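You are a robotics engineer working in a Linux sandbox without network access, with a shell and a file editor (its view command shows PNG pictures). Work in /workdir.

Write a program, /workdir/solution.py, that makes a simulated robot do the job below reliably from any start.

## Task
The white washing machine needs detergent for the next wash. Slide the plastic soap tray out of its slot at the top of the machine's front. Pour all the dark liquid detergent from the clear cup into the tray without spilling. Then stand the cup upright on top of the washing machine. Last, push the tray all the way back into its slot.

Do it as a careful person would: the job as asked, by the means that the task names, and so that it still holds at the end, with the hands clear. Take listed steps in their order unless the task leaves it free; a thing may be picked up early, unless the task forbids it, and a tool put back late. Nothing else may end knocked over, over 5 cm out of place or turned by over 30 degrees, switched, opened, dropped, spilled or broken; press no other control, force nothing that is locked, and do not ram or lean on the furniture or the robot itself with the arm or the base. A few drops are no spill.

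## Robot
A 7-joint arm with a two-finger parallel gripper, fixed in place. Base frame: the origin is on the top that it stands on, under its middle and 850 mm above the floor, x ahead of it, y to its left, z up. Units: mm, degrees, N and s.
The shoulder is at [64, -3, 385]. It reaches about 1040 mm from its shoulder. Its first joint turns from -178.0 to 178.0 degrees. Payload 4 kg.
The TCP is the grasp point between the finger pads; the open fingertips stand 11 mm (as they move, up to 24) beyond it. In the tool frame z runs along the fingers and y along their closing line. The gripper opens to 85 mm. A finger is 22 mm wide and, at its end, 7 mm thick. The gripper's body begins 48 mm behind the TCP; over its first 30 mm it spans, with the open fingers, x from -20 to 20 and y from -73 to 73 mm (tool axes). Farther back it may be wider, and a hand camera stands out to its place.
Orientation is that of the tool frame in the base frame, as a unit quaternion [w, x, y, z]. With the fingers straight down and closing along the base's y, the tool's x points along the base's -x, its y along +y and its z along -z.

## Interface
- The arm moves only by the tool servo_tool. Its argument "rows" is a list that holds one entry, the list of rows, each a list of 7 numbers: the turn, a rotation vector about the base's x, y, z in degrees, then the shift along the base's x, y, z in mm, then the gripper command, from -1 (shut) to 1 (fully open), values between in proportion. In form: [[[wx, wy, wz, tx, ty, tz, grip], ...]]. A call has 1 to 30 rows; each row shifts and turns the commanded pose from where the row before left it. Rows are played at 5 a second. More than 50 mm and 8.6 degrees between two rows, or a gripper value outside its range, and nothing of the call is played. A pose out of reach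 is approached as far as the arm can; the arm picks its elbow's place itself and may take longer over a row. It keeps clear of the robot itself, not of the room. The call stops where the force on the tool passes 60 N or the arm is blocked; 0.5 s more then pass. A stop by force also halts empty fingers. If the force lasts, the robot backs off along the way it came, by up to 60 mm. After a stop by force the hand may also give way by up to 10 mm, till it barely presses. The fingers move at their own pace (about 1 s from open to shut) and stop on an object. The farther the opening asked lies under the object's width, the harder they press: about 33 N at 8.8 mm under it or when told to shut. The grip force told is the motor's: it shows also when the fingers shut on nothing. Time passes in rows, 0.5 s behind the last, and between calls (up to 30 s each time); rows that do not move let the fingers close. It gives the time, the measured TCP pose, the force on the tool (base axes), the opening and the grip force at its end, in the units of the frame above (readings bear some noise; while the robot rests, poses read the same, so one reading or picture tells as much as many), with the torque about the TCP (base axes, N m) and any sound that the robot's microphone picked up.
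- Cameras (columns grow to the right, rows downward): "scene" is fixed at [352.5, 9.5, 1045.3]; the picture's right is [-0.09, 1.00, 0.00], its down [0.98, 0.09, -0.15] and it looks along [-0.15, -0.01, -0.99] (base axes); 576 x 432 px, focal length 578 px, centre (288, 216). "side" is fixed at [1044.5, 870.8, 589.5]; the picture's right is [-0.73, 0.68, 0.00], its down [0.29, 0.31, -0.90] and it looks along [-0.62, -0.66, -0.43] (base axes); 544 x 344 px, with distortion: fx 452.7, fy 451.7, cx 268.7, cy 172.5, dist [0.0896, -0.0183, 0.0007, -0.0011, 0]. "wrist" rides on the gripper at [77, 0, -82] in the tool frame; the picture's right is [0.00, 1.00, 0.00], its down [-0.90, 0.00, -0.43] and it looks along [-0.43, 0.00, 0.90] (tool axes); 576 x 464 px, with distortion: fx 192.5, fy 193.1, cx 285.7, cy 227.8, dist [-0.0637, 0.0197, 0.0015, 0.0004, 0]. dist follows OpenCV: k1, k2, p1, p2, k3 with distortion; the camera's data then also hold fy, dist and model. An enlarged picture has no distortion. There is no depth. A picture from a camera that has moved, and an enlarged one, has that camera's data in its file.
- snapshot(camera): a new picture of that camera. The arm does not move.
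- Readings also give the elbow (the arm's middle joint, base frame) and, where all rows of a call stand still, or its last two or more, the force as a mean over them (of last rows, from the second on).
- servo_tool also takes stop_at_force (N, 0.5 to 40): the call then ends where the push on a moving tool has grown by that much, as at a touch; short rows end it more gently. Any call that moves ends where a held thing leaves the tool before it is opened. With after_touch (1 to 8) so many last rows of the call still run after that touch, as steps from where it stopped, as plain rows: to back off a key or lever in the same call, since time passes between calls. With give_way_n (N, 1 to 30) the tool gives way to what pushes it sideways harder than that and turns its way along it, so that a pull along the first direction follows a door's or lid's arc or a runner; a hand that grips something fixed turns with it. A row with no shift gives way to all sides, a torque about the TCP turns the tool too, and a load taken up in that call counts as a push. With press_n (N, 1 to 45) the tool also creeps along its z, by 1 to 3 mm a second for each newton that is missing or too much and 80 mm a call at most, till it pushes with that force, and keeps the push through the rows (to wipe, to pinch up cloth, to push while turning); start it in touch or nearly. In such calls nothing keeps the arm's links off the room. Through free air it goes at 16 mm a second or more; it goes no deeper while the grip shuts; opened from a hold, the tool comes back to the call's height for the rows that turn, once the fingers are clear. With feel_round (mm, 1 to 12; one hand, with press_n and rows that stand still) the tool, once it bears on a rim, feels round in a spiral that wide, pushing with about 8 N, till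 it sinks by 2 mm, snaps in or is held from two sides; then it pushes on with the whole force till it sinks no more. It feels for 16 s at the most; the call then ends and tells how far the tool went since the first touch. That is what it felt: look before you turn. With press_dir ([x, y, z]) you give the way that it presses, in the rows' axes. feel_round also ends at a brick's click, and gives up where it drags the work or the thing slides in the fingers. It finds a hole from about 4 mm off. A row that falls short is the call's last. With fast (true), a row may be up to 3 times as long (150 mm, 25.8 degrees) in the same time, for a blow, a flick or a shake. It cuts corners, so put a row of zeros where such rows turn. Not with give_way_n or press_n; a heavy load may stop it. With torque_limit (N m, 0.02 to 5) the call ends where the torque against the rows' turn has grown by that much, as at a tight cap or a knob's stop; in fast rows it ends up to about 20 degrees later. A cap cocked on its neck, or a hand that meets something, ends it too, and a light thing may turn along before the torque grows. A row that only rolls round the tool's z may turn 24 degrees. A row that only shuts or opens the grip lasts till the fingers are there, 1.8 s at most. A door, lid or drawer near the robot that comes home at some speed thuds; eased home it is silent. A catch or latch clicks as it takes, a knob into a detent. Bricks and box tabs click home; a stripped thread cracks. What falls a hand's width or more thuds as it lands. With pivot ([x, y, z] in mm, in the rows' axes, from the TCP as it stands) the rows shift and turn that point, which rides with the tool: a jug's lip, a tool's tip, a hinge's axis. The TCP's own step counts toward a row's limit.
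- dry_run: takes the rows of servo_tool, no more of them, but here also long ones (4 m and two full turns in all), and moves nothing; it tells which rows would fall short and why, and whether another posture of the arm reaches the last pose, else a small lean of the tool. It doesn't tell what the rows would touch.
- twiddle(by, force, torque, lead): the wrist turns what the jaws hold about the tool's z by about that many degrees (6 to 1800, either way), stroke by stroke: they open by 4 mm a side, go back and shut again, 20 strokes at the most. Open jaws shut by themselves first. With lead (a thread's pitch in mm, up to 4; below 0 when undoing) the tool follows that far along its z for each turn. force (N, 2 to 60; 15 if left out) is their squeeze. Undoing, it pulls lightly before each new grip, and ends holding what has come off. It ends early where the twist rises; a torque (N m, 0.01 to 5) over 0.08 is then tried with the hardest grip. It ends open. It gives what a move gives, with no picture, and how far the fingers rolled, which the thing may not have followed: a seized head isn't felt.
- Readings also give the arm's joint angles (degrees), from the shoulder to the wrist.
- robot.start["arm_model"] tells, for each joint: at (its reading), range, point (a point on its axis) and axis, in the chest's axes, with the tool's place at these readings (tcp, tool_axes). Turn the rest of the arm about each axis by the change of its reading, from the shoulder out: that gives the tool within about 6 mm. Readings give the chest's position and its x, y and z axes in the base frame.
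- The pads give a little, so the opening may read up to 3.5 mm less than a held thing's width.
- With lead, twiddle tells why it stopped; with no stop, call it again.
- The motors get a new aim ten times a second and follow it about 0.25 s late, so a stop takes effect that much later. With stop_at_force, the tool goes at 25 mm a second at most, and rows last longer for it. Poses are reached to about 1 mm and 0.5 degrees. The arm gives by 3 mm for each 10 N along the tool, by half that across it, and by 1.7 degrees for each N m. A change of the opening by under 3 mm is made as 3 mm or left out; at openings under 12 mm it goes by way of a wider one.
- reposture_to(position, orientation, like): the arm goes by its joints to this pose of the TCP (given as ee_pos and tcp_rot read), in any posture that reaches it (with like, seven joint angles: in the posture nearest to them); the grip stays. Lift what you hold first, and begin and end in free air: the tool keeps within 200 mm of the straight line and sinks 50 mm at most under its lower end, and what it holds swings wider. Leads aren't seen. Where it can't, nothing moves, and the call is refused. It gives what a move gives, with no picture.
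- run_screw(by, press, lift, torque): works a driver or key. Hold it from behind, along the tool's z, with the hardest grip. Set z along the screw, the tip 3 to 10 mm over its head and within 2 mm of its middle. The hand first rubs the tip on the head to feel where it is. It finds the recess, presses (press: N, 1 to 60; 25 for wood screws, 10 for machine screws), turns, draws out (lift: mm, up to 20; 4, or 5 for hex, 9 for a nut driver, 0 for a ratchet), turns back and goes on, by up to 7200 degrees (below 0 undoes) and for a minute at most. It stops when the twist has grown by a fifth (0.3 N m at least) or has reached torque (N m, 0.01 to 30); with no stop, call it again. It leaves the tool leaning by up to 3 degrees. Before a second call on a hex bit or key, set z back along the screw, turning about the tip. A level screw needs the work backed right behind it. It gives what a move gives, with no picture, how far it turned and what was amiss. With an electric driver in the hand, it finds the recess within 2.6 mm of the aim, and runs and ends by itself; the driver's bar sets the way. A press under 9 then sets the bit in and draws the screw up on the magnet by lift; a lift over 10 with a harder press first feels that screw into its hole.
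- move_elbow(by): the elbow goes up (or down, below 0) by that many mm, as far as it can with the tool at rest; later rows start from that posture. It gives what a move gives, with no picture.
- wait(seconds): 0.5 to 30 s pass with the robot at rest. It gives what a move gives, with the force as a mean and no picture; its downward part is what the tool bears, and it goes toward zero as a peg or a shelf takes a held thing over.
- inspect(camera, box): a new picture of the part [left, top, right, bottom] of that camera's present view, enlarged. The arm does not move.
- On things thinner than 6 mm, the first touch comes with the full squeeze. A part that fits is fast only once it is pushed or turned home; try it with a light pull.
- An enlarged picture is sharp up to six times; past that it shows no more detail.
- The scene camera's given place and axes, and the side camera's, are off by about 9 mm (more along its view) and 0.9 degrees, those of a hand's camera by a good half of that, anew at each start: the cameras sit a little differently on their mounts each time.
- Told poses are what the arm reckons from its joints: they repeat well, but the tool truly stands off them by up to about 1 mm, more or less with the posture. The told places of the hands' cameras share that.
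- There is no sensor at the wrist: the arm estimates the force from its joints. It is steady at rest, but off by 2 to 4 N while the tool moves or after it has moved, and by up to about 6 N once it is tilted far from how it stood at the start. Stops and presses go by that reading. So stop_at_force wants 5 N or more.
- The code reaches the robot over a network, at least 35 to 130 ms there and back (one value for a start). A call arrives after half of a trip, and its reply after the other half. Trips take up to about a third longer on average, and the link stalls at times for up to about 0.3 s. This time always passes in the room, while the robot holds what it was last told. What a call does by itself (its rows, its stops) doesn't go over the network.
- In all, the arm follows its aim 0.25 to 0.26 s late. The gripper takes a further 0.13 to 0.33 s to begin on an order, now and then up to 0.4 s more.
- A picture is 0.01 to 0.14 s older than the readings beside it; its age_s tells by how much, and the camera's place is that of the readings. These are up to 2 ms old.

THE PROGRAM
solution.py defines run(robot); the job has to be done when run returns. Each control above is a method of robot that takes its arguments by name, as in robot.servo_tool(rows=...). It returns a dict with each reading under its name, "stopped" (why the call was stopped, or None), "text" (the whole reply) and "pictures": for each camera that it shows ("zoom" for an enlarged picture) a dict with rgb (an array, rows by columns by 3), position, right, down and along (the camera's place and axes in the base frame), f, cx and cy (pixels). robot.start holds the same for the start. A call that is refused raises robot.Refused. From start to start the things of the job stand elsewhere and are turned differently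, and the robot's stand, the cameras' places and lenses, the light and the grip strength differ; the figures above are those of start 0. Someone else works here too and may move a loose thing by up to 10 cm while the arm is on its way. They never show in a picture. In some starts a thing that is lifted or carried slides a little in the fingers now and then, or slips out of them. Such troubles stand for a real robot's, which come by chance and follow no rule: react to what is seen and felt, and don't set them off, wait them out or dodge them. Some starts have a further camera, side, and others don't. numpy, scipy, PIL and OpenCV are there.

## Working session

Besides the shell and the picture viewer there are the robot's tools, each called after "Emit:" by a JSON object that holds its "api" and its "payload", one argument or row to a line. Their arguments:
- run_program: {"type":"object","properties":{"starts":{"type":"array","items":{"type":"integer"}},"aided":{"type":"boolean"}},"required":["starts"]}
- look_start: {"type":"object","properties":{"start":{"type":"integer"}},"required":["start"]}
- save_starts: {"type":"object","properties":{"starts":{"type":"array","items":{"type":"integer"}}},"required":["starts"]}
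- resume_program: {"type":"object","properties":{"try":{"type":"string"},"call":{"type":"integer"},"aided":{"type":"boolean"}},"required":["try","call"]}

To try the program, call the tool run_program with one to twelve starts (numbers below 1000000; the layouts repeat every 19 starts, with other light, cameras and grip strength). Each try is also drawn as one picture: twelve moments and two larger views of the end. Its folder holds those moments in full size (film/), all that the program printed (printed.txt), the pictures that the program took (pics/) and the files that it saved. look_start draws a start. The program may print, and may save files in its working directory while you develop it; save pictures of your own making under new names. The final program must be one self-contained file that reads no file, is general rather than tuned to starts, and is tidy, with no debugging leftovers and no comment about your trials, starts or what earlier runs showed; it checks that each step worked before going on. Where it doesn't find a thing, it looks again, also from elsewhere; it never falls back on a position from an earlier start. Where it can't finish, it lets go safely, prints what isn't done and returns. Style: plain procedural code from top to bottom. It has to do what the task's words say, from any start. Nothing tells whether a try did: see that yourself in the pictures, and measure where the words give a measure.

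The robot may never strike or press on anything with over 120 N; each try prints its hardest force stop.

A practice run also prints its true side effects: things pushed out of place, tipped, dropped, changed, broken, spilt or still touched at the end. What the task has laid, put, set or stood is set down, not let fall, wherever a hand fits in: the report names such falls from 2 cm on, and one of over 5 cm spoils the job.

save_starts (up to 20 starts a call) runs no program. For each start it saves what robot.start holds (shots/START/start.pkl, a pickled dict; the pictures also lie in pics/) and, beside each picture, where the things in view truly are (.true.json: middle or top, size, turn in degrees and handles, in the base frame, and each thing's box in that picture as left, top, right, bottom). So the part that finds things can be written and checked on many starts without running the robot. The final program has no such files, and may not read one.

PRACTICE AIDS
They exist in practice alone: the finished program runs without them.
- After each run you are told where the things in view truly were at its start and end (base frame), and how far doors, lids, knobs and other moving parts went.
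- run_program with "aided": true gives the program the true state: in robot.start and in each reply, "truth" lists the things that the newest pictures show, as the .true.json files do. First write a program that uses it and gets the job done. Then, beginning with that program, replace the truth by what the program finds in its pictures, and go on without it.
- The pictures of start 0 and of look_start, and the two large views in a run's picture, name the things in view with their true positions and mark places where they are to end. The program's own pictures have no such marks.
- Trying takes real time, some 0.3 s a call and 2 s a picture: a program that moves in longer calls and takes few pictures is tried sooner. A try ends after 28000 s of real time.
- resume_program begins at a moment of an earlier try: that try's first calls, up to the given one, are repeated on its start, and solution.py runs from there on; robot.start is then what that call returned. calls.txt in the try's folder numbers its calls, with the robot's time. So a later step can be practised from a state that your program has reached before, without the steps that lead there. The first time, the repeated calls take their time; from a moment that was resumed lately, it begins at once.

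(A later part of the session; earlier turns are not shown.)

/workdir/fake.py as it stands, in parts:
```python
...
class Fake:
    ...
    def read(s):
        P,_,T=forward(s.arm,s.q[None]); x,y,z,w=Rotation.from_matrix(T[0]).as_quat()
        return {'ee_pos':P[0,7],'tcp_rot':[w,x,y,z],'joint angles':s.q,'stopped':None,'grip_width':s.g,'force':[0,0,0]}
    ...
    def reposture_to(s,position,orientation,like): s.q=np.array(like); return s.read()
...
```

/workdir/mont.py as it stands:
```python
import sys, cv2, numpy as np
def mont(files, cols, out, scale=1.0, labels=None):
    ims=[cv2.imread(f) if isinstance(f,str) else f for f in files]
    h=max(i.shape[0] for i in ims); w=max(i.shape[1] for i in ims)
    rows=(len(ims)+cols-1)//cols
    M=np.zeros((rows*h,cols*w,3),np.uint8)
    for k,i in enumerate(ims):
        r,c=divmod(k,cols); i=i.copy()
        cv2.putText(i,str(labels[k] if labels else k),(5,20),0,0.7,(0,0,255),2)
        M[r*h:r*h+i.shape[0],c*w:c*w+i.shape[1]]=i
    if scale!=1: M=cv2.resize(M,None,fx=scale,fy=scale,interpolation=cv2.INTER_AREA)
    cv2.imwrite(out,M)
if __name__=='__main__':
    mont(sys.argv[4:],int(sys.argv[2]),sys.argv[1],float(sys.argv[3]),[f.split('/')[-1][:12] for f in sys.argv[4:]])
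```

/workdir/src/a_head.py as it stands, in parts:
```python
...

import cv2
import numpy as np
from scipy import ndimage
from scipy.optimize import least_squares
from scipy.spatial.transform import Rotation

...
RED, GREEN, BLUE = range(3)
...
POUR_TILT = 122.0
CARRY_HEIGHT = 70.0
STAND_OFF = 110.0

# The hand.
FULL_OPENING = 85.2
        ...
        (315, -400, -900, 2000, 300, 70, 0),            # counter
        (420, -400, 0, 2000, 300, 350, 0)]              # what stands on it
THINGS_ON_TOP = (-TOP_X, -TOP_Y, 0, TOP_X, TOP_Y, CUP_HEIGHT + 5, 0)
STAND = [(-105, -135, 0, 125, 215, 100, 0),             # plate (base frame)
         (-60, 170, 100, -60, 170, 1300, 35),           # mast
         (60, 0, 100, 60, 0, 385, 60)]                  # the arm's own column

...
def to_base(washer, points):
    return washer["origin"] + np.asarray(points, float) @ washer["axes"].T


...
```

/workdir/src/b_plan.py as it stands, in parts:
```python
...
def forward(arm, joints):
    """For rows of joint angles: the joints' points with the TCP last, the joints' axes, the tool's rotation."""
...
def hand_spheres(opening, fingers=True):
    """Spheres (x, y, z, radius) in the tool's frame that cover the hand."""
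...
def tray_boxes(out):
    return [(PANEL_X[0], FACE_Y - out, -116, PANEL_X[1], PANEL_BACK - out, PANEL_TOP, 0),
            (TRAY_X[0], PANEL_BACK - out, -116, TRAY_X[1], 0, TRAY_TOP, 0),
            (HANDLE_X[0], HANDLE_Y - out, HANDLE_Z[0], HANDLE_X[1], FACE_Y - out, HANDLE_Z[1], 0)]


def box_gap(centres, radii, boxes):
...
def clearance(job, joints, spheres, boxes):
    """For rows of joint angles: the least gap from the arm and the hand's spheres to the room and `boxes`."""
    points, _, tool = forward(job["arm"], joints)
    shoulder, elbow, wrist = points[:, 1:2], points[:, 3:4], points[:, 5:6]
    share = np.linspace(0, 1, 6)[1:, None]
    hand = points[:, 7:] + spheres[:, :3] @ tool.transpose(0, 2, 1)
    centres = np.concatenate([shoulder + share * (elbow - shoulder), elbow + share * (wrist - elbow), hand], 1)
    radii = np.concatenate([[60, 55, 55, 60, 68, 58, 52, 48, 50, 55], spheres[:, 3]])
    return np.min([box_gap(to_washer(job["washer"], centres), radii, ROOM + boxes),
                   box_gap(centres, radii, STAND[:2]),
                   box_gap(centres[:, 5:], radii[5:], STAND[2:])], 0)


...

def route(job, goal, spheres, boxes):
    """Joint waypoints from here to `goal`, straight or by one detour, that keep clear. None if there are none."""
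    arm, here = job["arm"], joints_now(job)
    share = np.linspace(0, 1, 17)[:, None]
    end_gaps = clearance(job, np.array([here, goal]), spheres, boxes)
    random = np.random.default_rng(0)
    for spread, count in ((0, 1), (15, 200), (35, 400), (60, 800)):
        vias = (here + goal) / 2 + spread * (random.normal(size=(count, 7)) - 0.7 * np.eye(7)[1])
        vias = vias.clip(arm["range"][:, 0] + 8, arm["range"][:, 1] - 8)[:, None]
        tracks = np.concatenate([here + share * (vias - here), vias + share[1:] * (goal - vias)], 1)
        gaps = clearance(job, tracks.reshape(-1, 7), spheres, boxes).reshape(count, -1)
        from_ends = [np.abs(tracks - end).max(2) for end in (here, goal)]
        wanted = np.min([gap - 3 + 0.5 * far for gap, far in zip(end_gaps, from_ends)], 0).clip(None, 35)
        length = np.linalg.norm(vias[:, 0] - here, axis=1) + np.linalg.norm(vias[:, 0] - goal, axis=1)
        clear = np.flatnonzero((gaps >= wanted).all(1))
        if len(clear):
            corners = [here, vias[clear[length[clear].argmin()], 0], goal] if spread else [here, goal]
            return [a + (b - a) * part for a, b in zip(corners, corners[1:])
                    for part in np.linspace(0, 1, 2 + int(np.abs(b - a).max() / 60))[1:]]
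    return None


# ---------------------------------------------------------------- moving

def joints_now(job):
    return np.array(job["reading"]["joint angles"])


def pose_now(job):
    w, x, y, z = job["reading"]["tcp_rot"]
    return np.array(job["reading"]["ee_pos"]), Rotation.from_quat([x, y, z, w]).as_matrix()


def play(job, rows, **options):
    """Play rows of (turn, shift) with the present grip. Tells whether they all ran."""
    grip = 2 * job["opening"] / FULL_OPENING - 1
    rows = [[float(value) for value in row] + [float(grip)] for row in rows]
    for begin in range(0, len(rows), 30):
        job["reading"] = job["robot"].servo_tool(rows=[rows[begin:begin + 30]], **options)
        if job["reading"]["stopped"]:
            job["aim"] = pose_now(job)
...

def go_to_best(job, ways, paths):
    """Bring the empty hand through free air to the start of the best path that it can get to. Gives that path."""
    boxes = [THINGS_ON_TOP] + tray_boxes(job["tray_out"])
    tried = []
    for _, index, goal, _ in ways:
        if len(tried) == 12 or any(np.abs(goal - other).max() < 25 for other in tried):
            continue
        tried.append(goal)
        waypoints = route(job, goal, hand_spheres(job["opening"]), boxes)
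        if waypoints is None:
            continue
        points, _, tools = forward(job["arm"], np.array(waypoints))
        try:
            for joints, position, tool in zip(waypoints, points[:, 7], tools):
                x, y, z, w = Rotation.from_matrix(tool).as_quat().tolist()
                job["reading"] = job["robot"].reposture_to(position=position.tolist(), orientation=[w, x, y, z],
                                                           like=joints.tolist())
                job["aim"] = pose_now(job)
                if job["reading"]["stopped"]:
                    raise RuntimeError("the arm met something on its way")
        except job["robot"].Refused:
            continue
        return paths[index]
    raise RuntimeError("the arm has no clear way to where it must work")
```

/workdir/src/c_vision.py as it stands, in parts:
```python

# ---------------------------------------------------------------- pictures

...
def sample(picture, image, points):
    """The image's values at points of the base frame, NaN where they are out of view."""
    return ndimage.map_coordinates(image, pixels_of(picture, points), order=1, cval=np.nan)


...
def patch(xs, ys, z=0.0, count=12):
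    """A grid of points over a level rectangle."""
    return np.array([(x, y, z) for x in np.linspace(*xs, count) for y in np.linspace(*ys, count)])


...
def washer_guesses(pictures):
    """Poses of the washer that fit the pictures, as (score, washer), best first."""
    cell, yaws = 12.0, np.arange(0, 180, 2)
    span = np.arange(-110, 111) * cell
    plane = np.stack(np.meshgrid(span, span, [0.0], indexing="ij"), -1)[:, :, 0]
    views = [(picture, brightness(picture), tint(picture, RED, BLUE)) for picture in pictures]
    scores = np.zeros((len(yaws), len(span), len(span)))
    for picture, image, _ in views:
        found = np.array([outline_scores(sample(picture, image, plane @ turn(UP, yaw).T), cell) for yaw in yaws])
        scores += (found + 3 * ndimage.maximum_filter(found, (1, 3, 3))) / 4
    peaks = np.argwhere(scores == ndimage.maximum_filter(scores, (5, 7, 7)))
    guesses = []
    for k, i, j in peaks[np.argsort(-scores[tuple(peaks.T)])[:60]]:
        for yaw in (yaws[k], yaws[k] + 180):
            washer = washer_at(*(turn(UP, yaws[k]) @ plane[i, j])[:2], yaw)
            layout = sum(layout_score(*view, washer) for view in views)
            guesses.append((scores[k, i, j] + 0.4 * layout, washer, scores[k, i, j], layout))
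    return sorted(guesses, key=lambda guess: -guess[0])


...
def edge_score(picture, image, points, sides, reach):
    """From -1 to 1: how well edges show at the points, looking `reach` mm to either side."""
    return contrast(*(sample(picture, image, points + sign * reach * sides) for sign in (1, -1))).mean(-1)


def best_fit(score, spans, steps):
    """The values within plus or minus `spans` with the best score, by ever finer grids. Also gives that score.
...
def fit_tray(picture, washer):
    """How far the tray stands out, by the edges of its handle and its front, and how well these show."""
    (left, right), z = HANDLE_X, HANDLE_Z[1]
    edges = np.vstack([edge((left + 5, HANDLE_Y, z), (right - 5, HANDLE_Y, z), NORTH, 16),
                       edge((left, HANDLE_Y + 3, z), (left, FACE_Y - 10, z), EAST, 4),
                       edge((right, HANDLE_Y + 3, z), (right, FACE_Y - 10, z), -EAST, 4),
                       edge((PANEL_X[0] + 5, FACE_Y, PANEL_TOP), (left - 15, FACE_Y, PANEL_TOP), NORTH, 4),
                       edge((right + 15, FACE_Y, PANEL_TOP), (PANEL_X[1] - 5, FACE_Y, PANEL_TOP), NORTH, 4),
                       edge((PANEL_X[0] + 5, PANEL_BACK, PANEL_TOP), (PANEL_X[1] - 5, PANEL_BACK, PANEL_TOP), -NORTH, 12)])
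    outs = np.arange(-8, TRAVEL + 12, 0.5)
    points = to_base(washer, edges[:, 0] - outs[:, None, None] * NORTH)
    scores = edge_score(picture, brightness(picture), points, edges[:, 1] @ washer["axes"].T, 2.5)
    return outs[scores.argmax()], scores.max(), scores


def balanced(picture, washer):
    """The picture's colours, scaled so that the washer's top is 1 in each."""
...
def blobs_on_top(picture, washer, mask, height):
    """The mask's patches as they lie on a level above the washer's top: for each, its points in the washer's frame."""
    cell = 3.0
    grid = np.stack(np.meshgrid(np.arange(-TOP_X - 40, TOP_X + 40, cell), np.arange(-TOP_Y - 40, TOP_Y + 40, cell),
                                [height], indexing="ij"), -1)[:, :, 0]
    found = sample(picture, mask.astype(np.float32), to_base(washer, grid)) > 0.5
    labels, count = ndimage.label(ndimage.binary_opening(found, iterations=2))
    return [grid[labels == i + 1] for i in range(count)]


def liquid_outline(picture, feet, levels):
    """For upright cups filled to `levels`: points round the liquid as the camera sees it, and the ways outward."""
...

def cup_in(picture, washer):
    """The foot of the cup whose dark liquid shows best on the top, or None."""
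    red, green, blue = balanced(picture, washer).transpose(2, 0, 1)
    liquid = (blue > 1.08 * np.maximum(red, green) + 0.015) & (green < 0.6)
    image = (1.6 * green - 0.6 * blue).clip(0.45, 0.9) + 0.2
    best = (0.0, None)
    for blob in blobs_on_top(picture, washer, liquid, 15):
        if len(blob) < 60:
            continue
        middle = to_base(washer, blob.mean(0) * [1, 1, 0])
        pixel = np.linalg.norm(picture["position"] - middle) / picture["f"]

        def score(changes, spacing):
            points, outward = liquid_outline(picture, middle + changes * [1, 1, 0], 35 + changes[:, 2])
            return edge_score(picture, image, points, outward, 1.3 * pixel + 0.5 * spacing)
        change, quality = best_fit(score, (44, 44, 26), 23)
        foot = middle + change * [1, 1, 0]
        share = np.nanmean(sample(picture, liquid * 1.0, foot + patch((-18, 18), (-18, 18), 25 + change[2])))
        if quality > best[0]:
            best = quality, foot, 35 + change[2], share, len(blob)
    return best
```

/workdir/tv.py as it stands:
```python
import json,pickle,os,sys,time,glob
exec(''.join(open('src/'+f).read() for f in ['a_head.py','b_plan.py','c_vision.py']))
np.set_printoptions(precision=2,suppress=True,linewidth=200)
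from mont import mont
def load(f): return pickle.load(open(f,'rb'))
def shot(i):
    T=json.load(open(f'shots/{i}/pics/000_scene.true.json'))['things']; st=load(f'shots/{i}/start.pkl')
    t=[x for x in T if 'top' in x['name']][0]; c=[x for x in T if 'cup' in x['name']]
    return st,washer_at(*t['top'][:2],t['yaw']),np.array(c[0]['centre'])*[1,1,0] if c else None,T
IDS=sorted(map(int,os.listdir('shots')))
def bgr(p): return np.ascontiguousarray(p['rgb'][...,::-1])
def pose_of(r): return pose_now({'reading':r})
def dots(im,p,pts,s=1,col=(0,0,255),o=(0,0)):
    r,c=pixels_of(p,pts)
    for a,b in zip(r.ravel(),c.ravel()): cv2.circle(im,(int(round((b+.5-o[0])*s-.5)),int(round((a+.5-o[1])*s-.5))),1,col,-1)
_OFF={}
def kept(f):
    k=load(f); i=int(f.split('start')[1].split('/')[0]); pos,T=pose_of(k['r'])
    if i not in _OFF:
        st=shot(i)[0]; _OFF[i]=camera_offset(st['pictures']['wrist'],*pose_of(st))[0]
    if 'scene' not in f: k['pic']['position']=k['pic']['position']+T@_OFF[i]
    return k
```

```bash
cd /workdir && grep -h CATCH runs/00[789]_*/printed.txt; python3 - <<'E'
s=open('src/a_head.py').read()
s=s.replace("from scipy.optimize import least_squares\n","").replace("import cv2\n","")
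s=s.replace("CARRY_HEIGHT = 70.0","CARRY_HEIGHT = 50.0")
s=s.replace('''        (420, -400, 0, 2000, 300, 350, 0)]              # what stands on it''','''        (420, -400, 0, 2000, 300, 350, 0),              # what stands on it
        (-2000, -2000, -900, -1050, 300, 2000, 0)]      # what stands beside the dryer''')
s=s.replace('''         (-60, 170, 100, -60, 170, 1300, 35),           # mast
''','''         (-57, 172, 100, -57, 172, 850, 32),            # mast
         (-30, 165, 870, -30, 165, 870, 90),            # its head
''')
s=s.replace("STAND_OFF = 110.0\n","STAND_OFF = 110.0\nCLUTTER_HEIGHT = 33.0\n")
open('src/a_head.py','w').write(s)

s=open('src/b_plan.py').read()
s=s.replace("box_gap(centres, radii, STAND[:2])","box_gap(centres, radii, STAND[:-1])").replace("radii[5:], STAND[2:])","radii[5:], STAND[-1:])")
a=s.index('def route('); b=s.index('# ---------------------------------------------------------------- moving')
s=s[:a]+'''def route(job, goal, spheres, boxes):
    """Joint waypoints from here to `goal` that keep clear, found by growing a tree from each end. None if none."""
    ends = np.array([joints_now(job), goal])
    end_gaps = clearance(job, ends, spheres, boxes)
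    low, high = job["arm"]["range"].T + np.array([[10, 10, 10, 25, 10, 10, 10], [-12] * 7])
    weights = np.array([3, 3, 2, 2, 1, 1, 0.5])
    random = np.random.default_rng(0)

    def farthest(start, end):
        track = np.linspace(start, end, 2 + int(np.abs(end - start).max() / 3))
        wanted = (end_gaps - 3 + 0.5 * np.abs(track[:, None] - ends).max(2)).min(1).clip(None, 35)
        blocked = np.flatnonzero(clearance(job, track, spheres, boxes) < wanted)
        return track[max(blocked[0] - 2, 0)] if len(blocked) else end

    trees, target = ([[ends[0]]], [[ends[1]]]), goal
    for count in range(1200):
        for tree in trees[::-1] if count % 2 else trees:
            tips = np.array([branch[-1] for branch in tree])
            branch = tree[np.linalg.norm((tips - target) * weights, axis=1).argmin()]
            target = farthest(branch[-1], target)
            tree.append(branch + [target])
        if np.array_equal(trees[0][-1][-1], trees[1][-1][-1]):
            break
        target = (ends.mean(0) + min(15 + count / 4, 80) * random.normal(size=7)).clip(low, high)
    else:
        return None
    corners = trees[0][-1] + trees[1][-1][-2::-1]
    for _ in range(4):
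        track = subdivided(corners, 12)[::-1]
        corners = [track[0]]
        while len(track) > 1:
            clear = (i for i in range(len(track) - 1, 1, -1) if np.array_equal(farthest(track[0], track[i]), track[i]))
            track = track[next(clear, 1):]
            corners.append(track[0])
    return subdivided(corners, 45)[1:]


def subdivided(corners, step):
    """The joint path through `corners` with no joint going by more than `step` from one waypoint to the next."""
    legs = [np.linspace(a, b, 1 + int(np.ceil(np.abs(b - a).max() / step)))[1:] for a, b in zip(corners, corners[1:])]
    return np.vstack([corners[0], *legs])


'''+s[b:]
a=s.index('def go_to_best(')
s=s[:a]+'''def travel(job, waypoints):
    """Take the arm through joint waypoints. Tells whether it kept to them."""
    points, _, tools = forward(job["arm"], waypoints)
    for joints, position, tool in zip(waypoints, points[:, 7], tools):
        x, y, z, w = Rotation.from_matrix(tool).as_quat().tolist()
        try:
            job["reading"] = job["robot"].reposture_to(position=position.tolist(), orientation=[w, x, y, z],
                                                       like=joints.tolist())
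        except job["robot"].Refused:
            return False
        job["aim"] = pose_now(job)
        if job["reading"]["stopped"] or np.abs(joints_now(job) - joints).max() > 30:
            return False
    return True


def go_to_best(job, ways, paths):
    """Bring the empty hand through free air to the start of the best path that it can get to. Gives that path."""
    boxes = [THINGS_ON_TOP] + tray_boxes(job["tray_out"])
    tried = []
    for _, index, goal, _ in ways:
        if len(tried) < 10 and all(np.abs(goal - other).max() > 25 for other in tried):
            tried.append(goal)
            waypoints = route(job, goal, hand_spheres(job["opening"]), boxes)
            if waypoints is not None and travel(job, waypoints):
                return paths[index]
    raise RuntimeError("the arm has no clear way to where it must work")
'''
open('src/b_plan.py','w').write(s)

s=open('src/c_vision.py').read()
s=s.replace("guesses.append((scores[k, i, j] + 0.4 * layout, washer, scores[k, i, j], layout))","guesses.append((scores[k, i, j] + 0.3 * layout, washer))")
s=s.replace("return outs[scores.argmax()], scores.max(), scores","return outs[scores.argmax()], scores.max()")
s=s.replace("clip(0.45, 0.9)","clip(0.35, 0.9)")
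a=s.index('def cup_in(')
s=s[:a]+'''def liquid_mask(colours, least=1.08):
    """Where balanced colours are dark and blue, with at least `least` times more blue than red or green."""
    red, green, blue = colours.transpose(2, 0, 1)
    return (blue > least * np.maximum(red, green) + 0.015) & (green < 0.6)


def cup_in(picture, washer):
    """The foot of the upright cup whose dark liquid shows best on the top, or None."""
    colours = balanced(picture, washer)
    liquid = liquid_mask(colours)
    image = (1.6 * colours[..., GREEN] - 0.6 * colours[..., BLUE]).clip(0.35, 0.9) + 0.2
    cup, best = None, 0.45
    for blob in blobs_on_top(picture, washer, liquid, 15):
        middle = to_base(washer, blob.mean(0) * [1, 1, 0])
        pixel = np.linalg.norm(picture["position"] - middle) / picture["f"]

        def score(changes, spacing):
            points, outward = liquid_outline(picture, middle + changes * [1, 1, 0], 35 + changes[:, 2])
            return edge_score(picture, image, points, outward, 1.3 * pixel + 0.5 * spacing)
        change, quality = best_fit(score, (44, 44, 22), 23)
        foot = middle + change * [1, 1, 0]
        surface = sample(picture, liquid * 1.0, foot + patch((-18, 18), (-18, 18), 25 + change[2]))
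        if quality > best and np.nan_to_num(surface).mean() > 0.35:
            cup, best = foot, quality
    return cup


def clutter_in(picture, washer, margin):
    """Boxes round the coloured things on the top other than the liquid, such as a sponge."""
    red, green, blue = balanced(picture, washer).transpose(2, 0, 1)
    coloured = (np.maximum(red, green) > 1.25 * blue + 0.03) & (np.abs(green - red) > 0.05)
    blobs = blobs_on_top(picture, washer, coloured, CLUTTER_HEIGHT / 2)
    return [(*(blob.min(0)[:2] - margin), 0, *(blob.max(0)[:2] + margin), CLUTTER_HEIGHT, 0) for blob in blobs]
'''
s=s.replace("    return [grid[labels == i + 1] for i in range(count)]","    return [blob for blob in (grid[labels == i + 1] for i in range(count)) if len(blob) * cell ** 2 > 600]")
open('src/c_vision.py','w').write(s)
E
python3 - <<'E'
exec(open('/workdir/tv.py').read().replace("exec(''","import cv2\nexec(''"))
for i in IDS[::3]:
    st,W,c,T=shot(i); print(i,*[(cam[:2],np.array(clutter_in(p,W,0)).reshape(-1,7)[:,[0,3,1,4]].astype(int).tolist()) for cam,p in st['pictures'].items()])
E
sed -i '1s/^/import cv2\n/' tv.py
```

```text
CATCH [5, 5, -2, 2, 3] grip 33.3 lean 14.0
CATCH [4, 4, 4, 9, 13, 16] grip 19.2 lean 34.0
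CATCH [4, 8, 13, 8, 11] grip 20.6 lean 34.0
CATCH [6, 9, 13, 16, 6] grip 25.4 lean 34.0
CATCH [3, 7, 10, 12, 0] grip 25.7 lean 14.0
CATCH [6, 9, 10, 8] grip 27.7 lean 14.0
CATCH [5, 8, 10, 12, 0] grip 24.6 lean 23.0
CATCH [3, 5, 2, 5, 6] grip 30.6 lean 4.0
0 ('sc', [[86, 182, 165, 231]]) ('wr', []) ('si', [[86, 197, 147, 243]])
3 ('sc', [[107, 197, -105, -39]]) ('wr', [[74, 185, -96, -33]]) ('si', [[68, 179, -93, -9], [311, 338, 249, 291]])
6 ('sc', [[74, 167, 204, 264]]) ('wr', []) ('si', [])
9 ('sc', [[200, 293, 33, 96]]) ('wr', []) ('si', [[263, 329, 6, 84]])
12 ('sc', [[83, 173, 207, 273]]) ('wr', []) ('si', [[59, 182, 150, 246], [281, 335, 195, 249]])
15 ('sc', [[41, 131, 3, 66]]) ('wr', [[41, 158, 15, 78]]) ('si', [[41, 71, 21, 72], [305, 338, 198, 243]])
18 ('sc', [[155, 251, 21, 87]]) ('wr', [[149, 194, 6, 60], [299, 338, 234, 264]]) ('si', [[152, 251, -15, 39]])
21 ('sc', [[29, 122, 9, 72]]) ('wr', []) ('si', [[38, 125, -18, 45]])
24 ('sc', [[170, 278, 12, 78]]) ('wr', [[152, 200, 6, 36]]) ('si', [[146, 233, 6, 72]])
27 ('sc', [[71, 167, -93, -27]]) ('wr', [[71, 179, -66, -3]]) ('si', [[92, 182, -132, -36]])
30 ('sc', [[41, 137, 9, 78]]) ('wr', []) ('si', [[308, 338, 231, 258]])
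33 ('sc', [[74, 167, -90, -27]]) ('wr', []) ('si', [[86, 182, -96, -45]])
36 ('sc', [[35, 125, 27, 90]]) ('wr', []) ('si', [[35, 143, -12, 48], [308, 338, 198, 246]])
39 ('sc', [[80, 176, -54, 9]]) ('wr', [[68, 182, -69, -3]]) ('si', [[122, 194, -54, 6]])
42 ('sc', [[77, 170, -60, 0]]) ('wr', [[59, 140, -96, -30]]) ('si', [[68, 197, -87, 15], [296, 338, 213, 252]])
45 ('sc', [[182, 272, 24, 84]]) ('wr', []) ('si', [[194, 287, 6, 66]])
48 ('sc', [[176, 266, 30, 93]]) ('wr', []) ('si', [[233, 278, 6, 60]])
51 ('sc', [[-22, 77, 39, 111]]) ('wr', []) ('si', [[14, 86, 9, 84]])
54 ('sc', [[92, 185, 96, 159]]) ('wr', [[83, 182, 108, 141]]) ('si', [[104, 206, 93, 174]])
57 ('sc', [[80, 110, 159, 225]]) ('wr', []) ('si', [])
```

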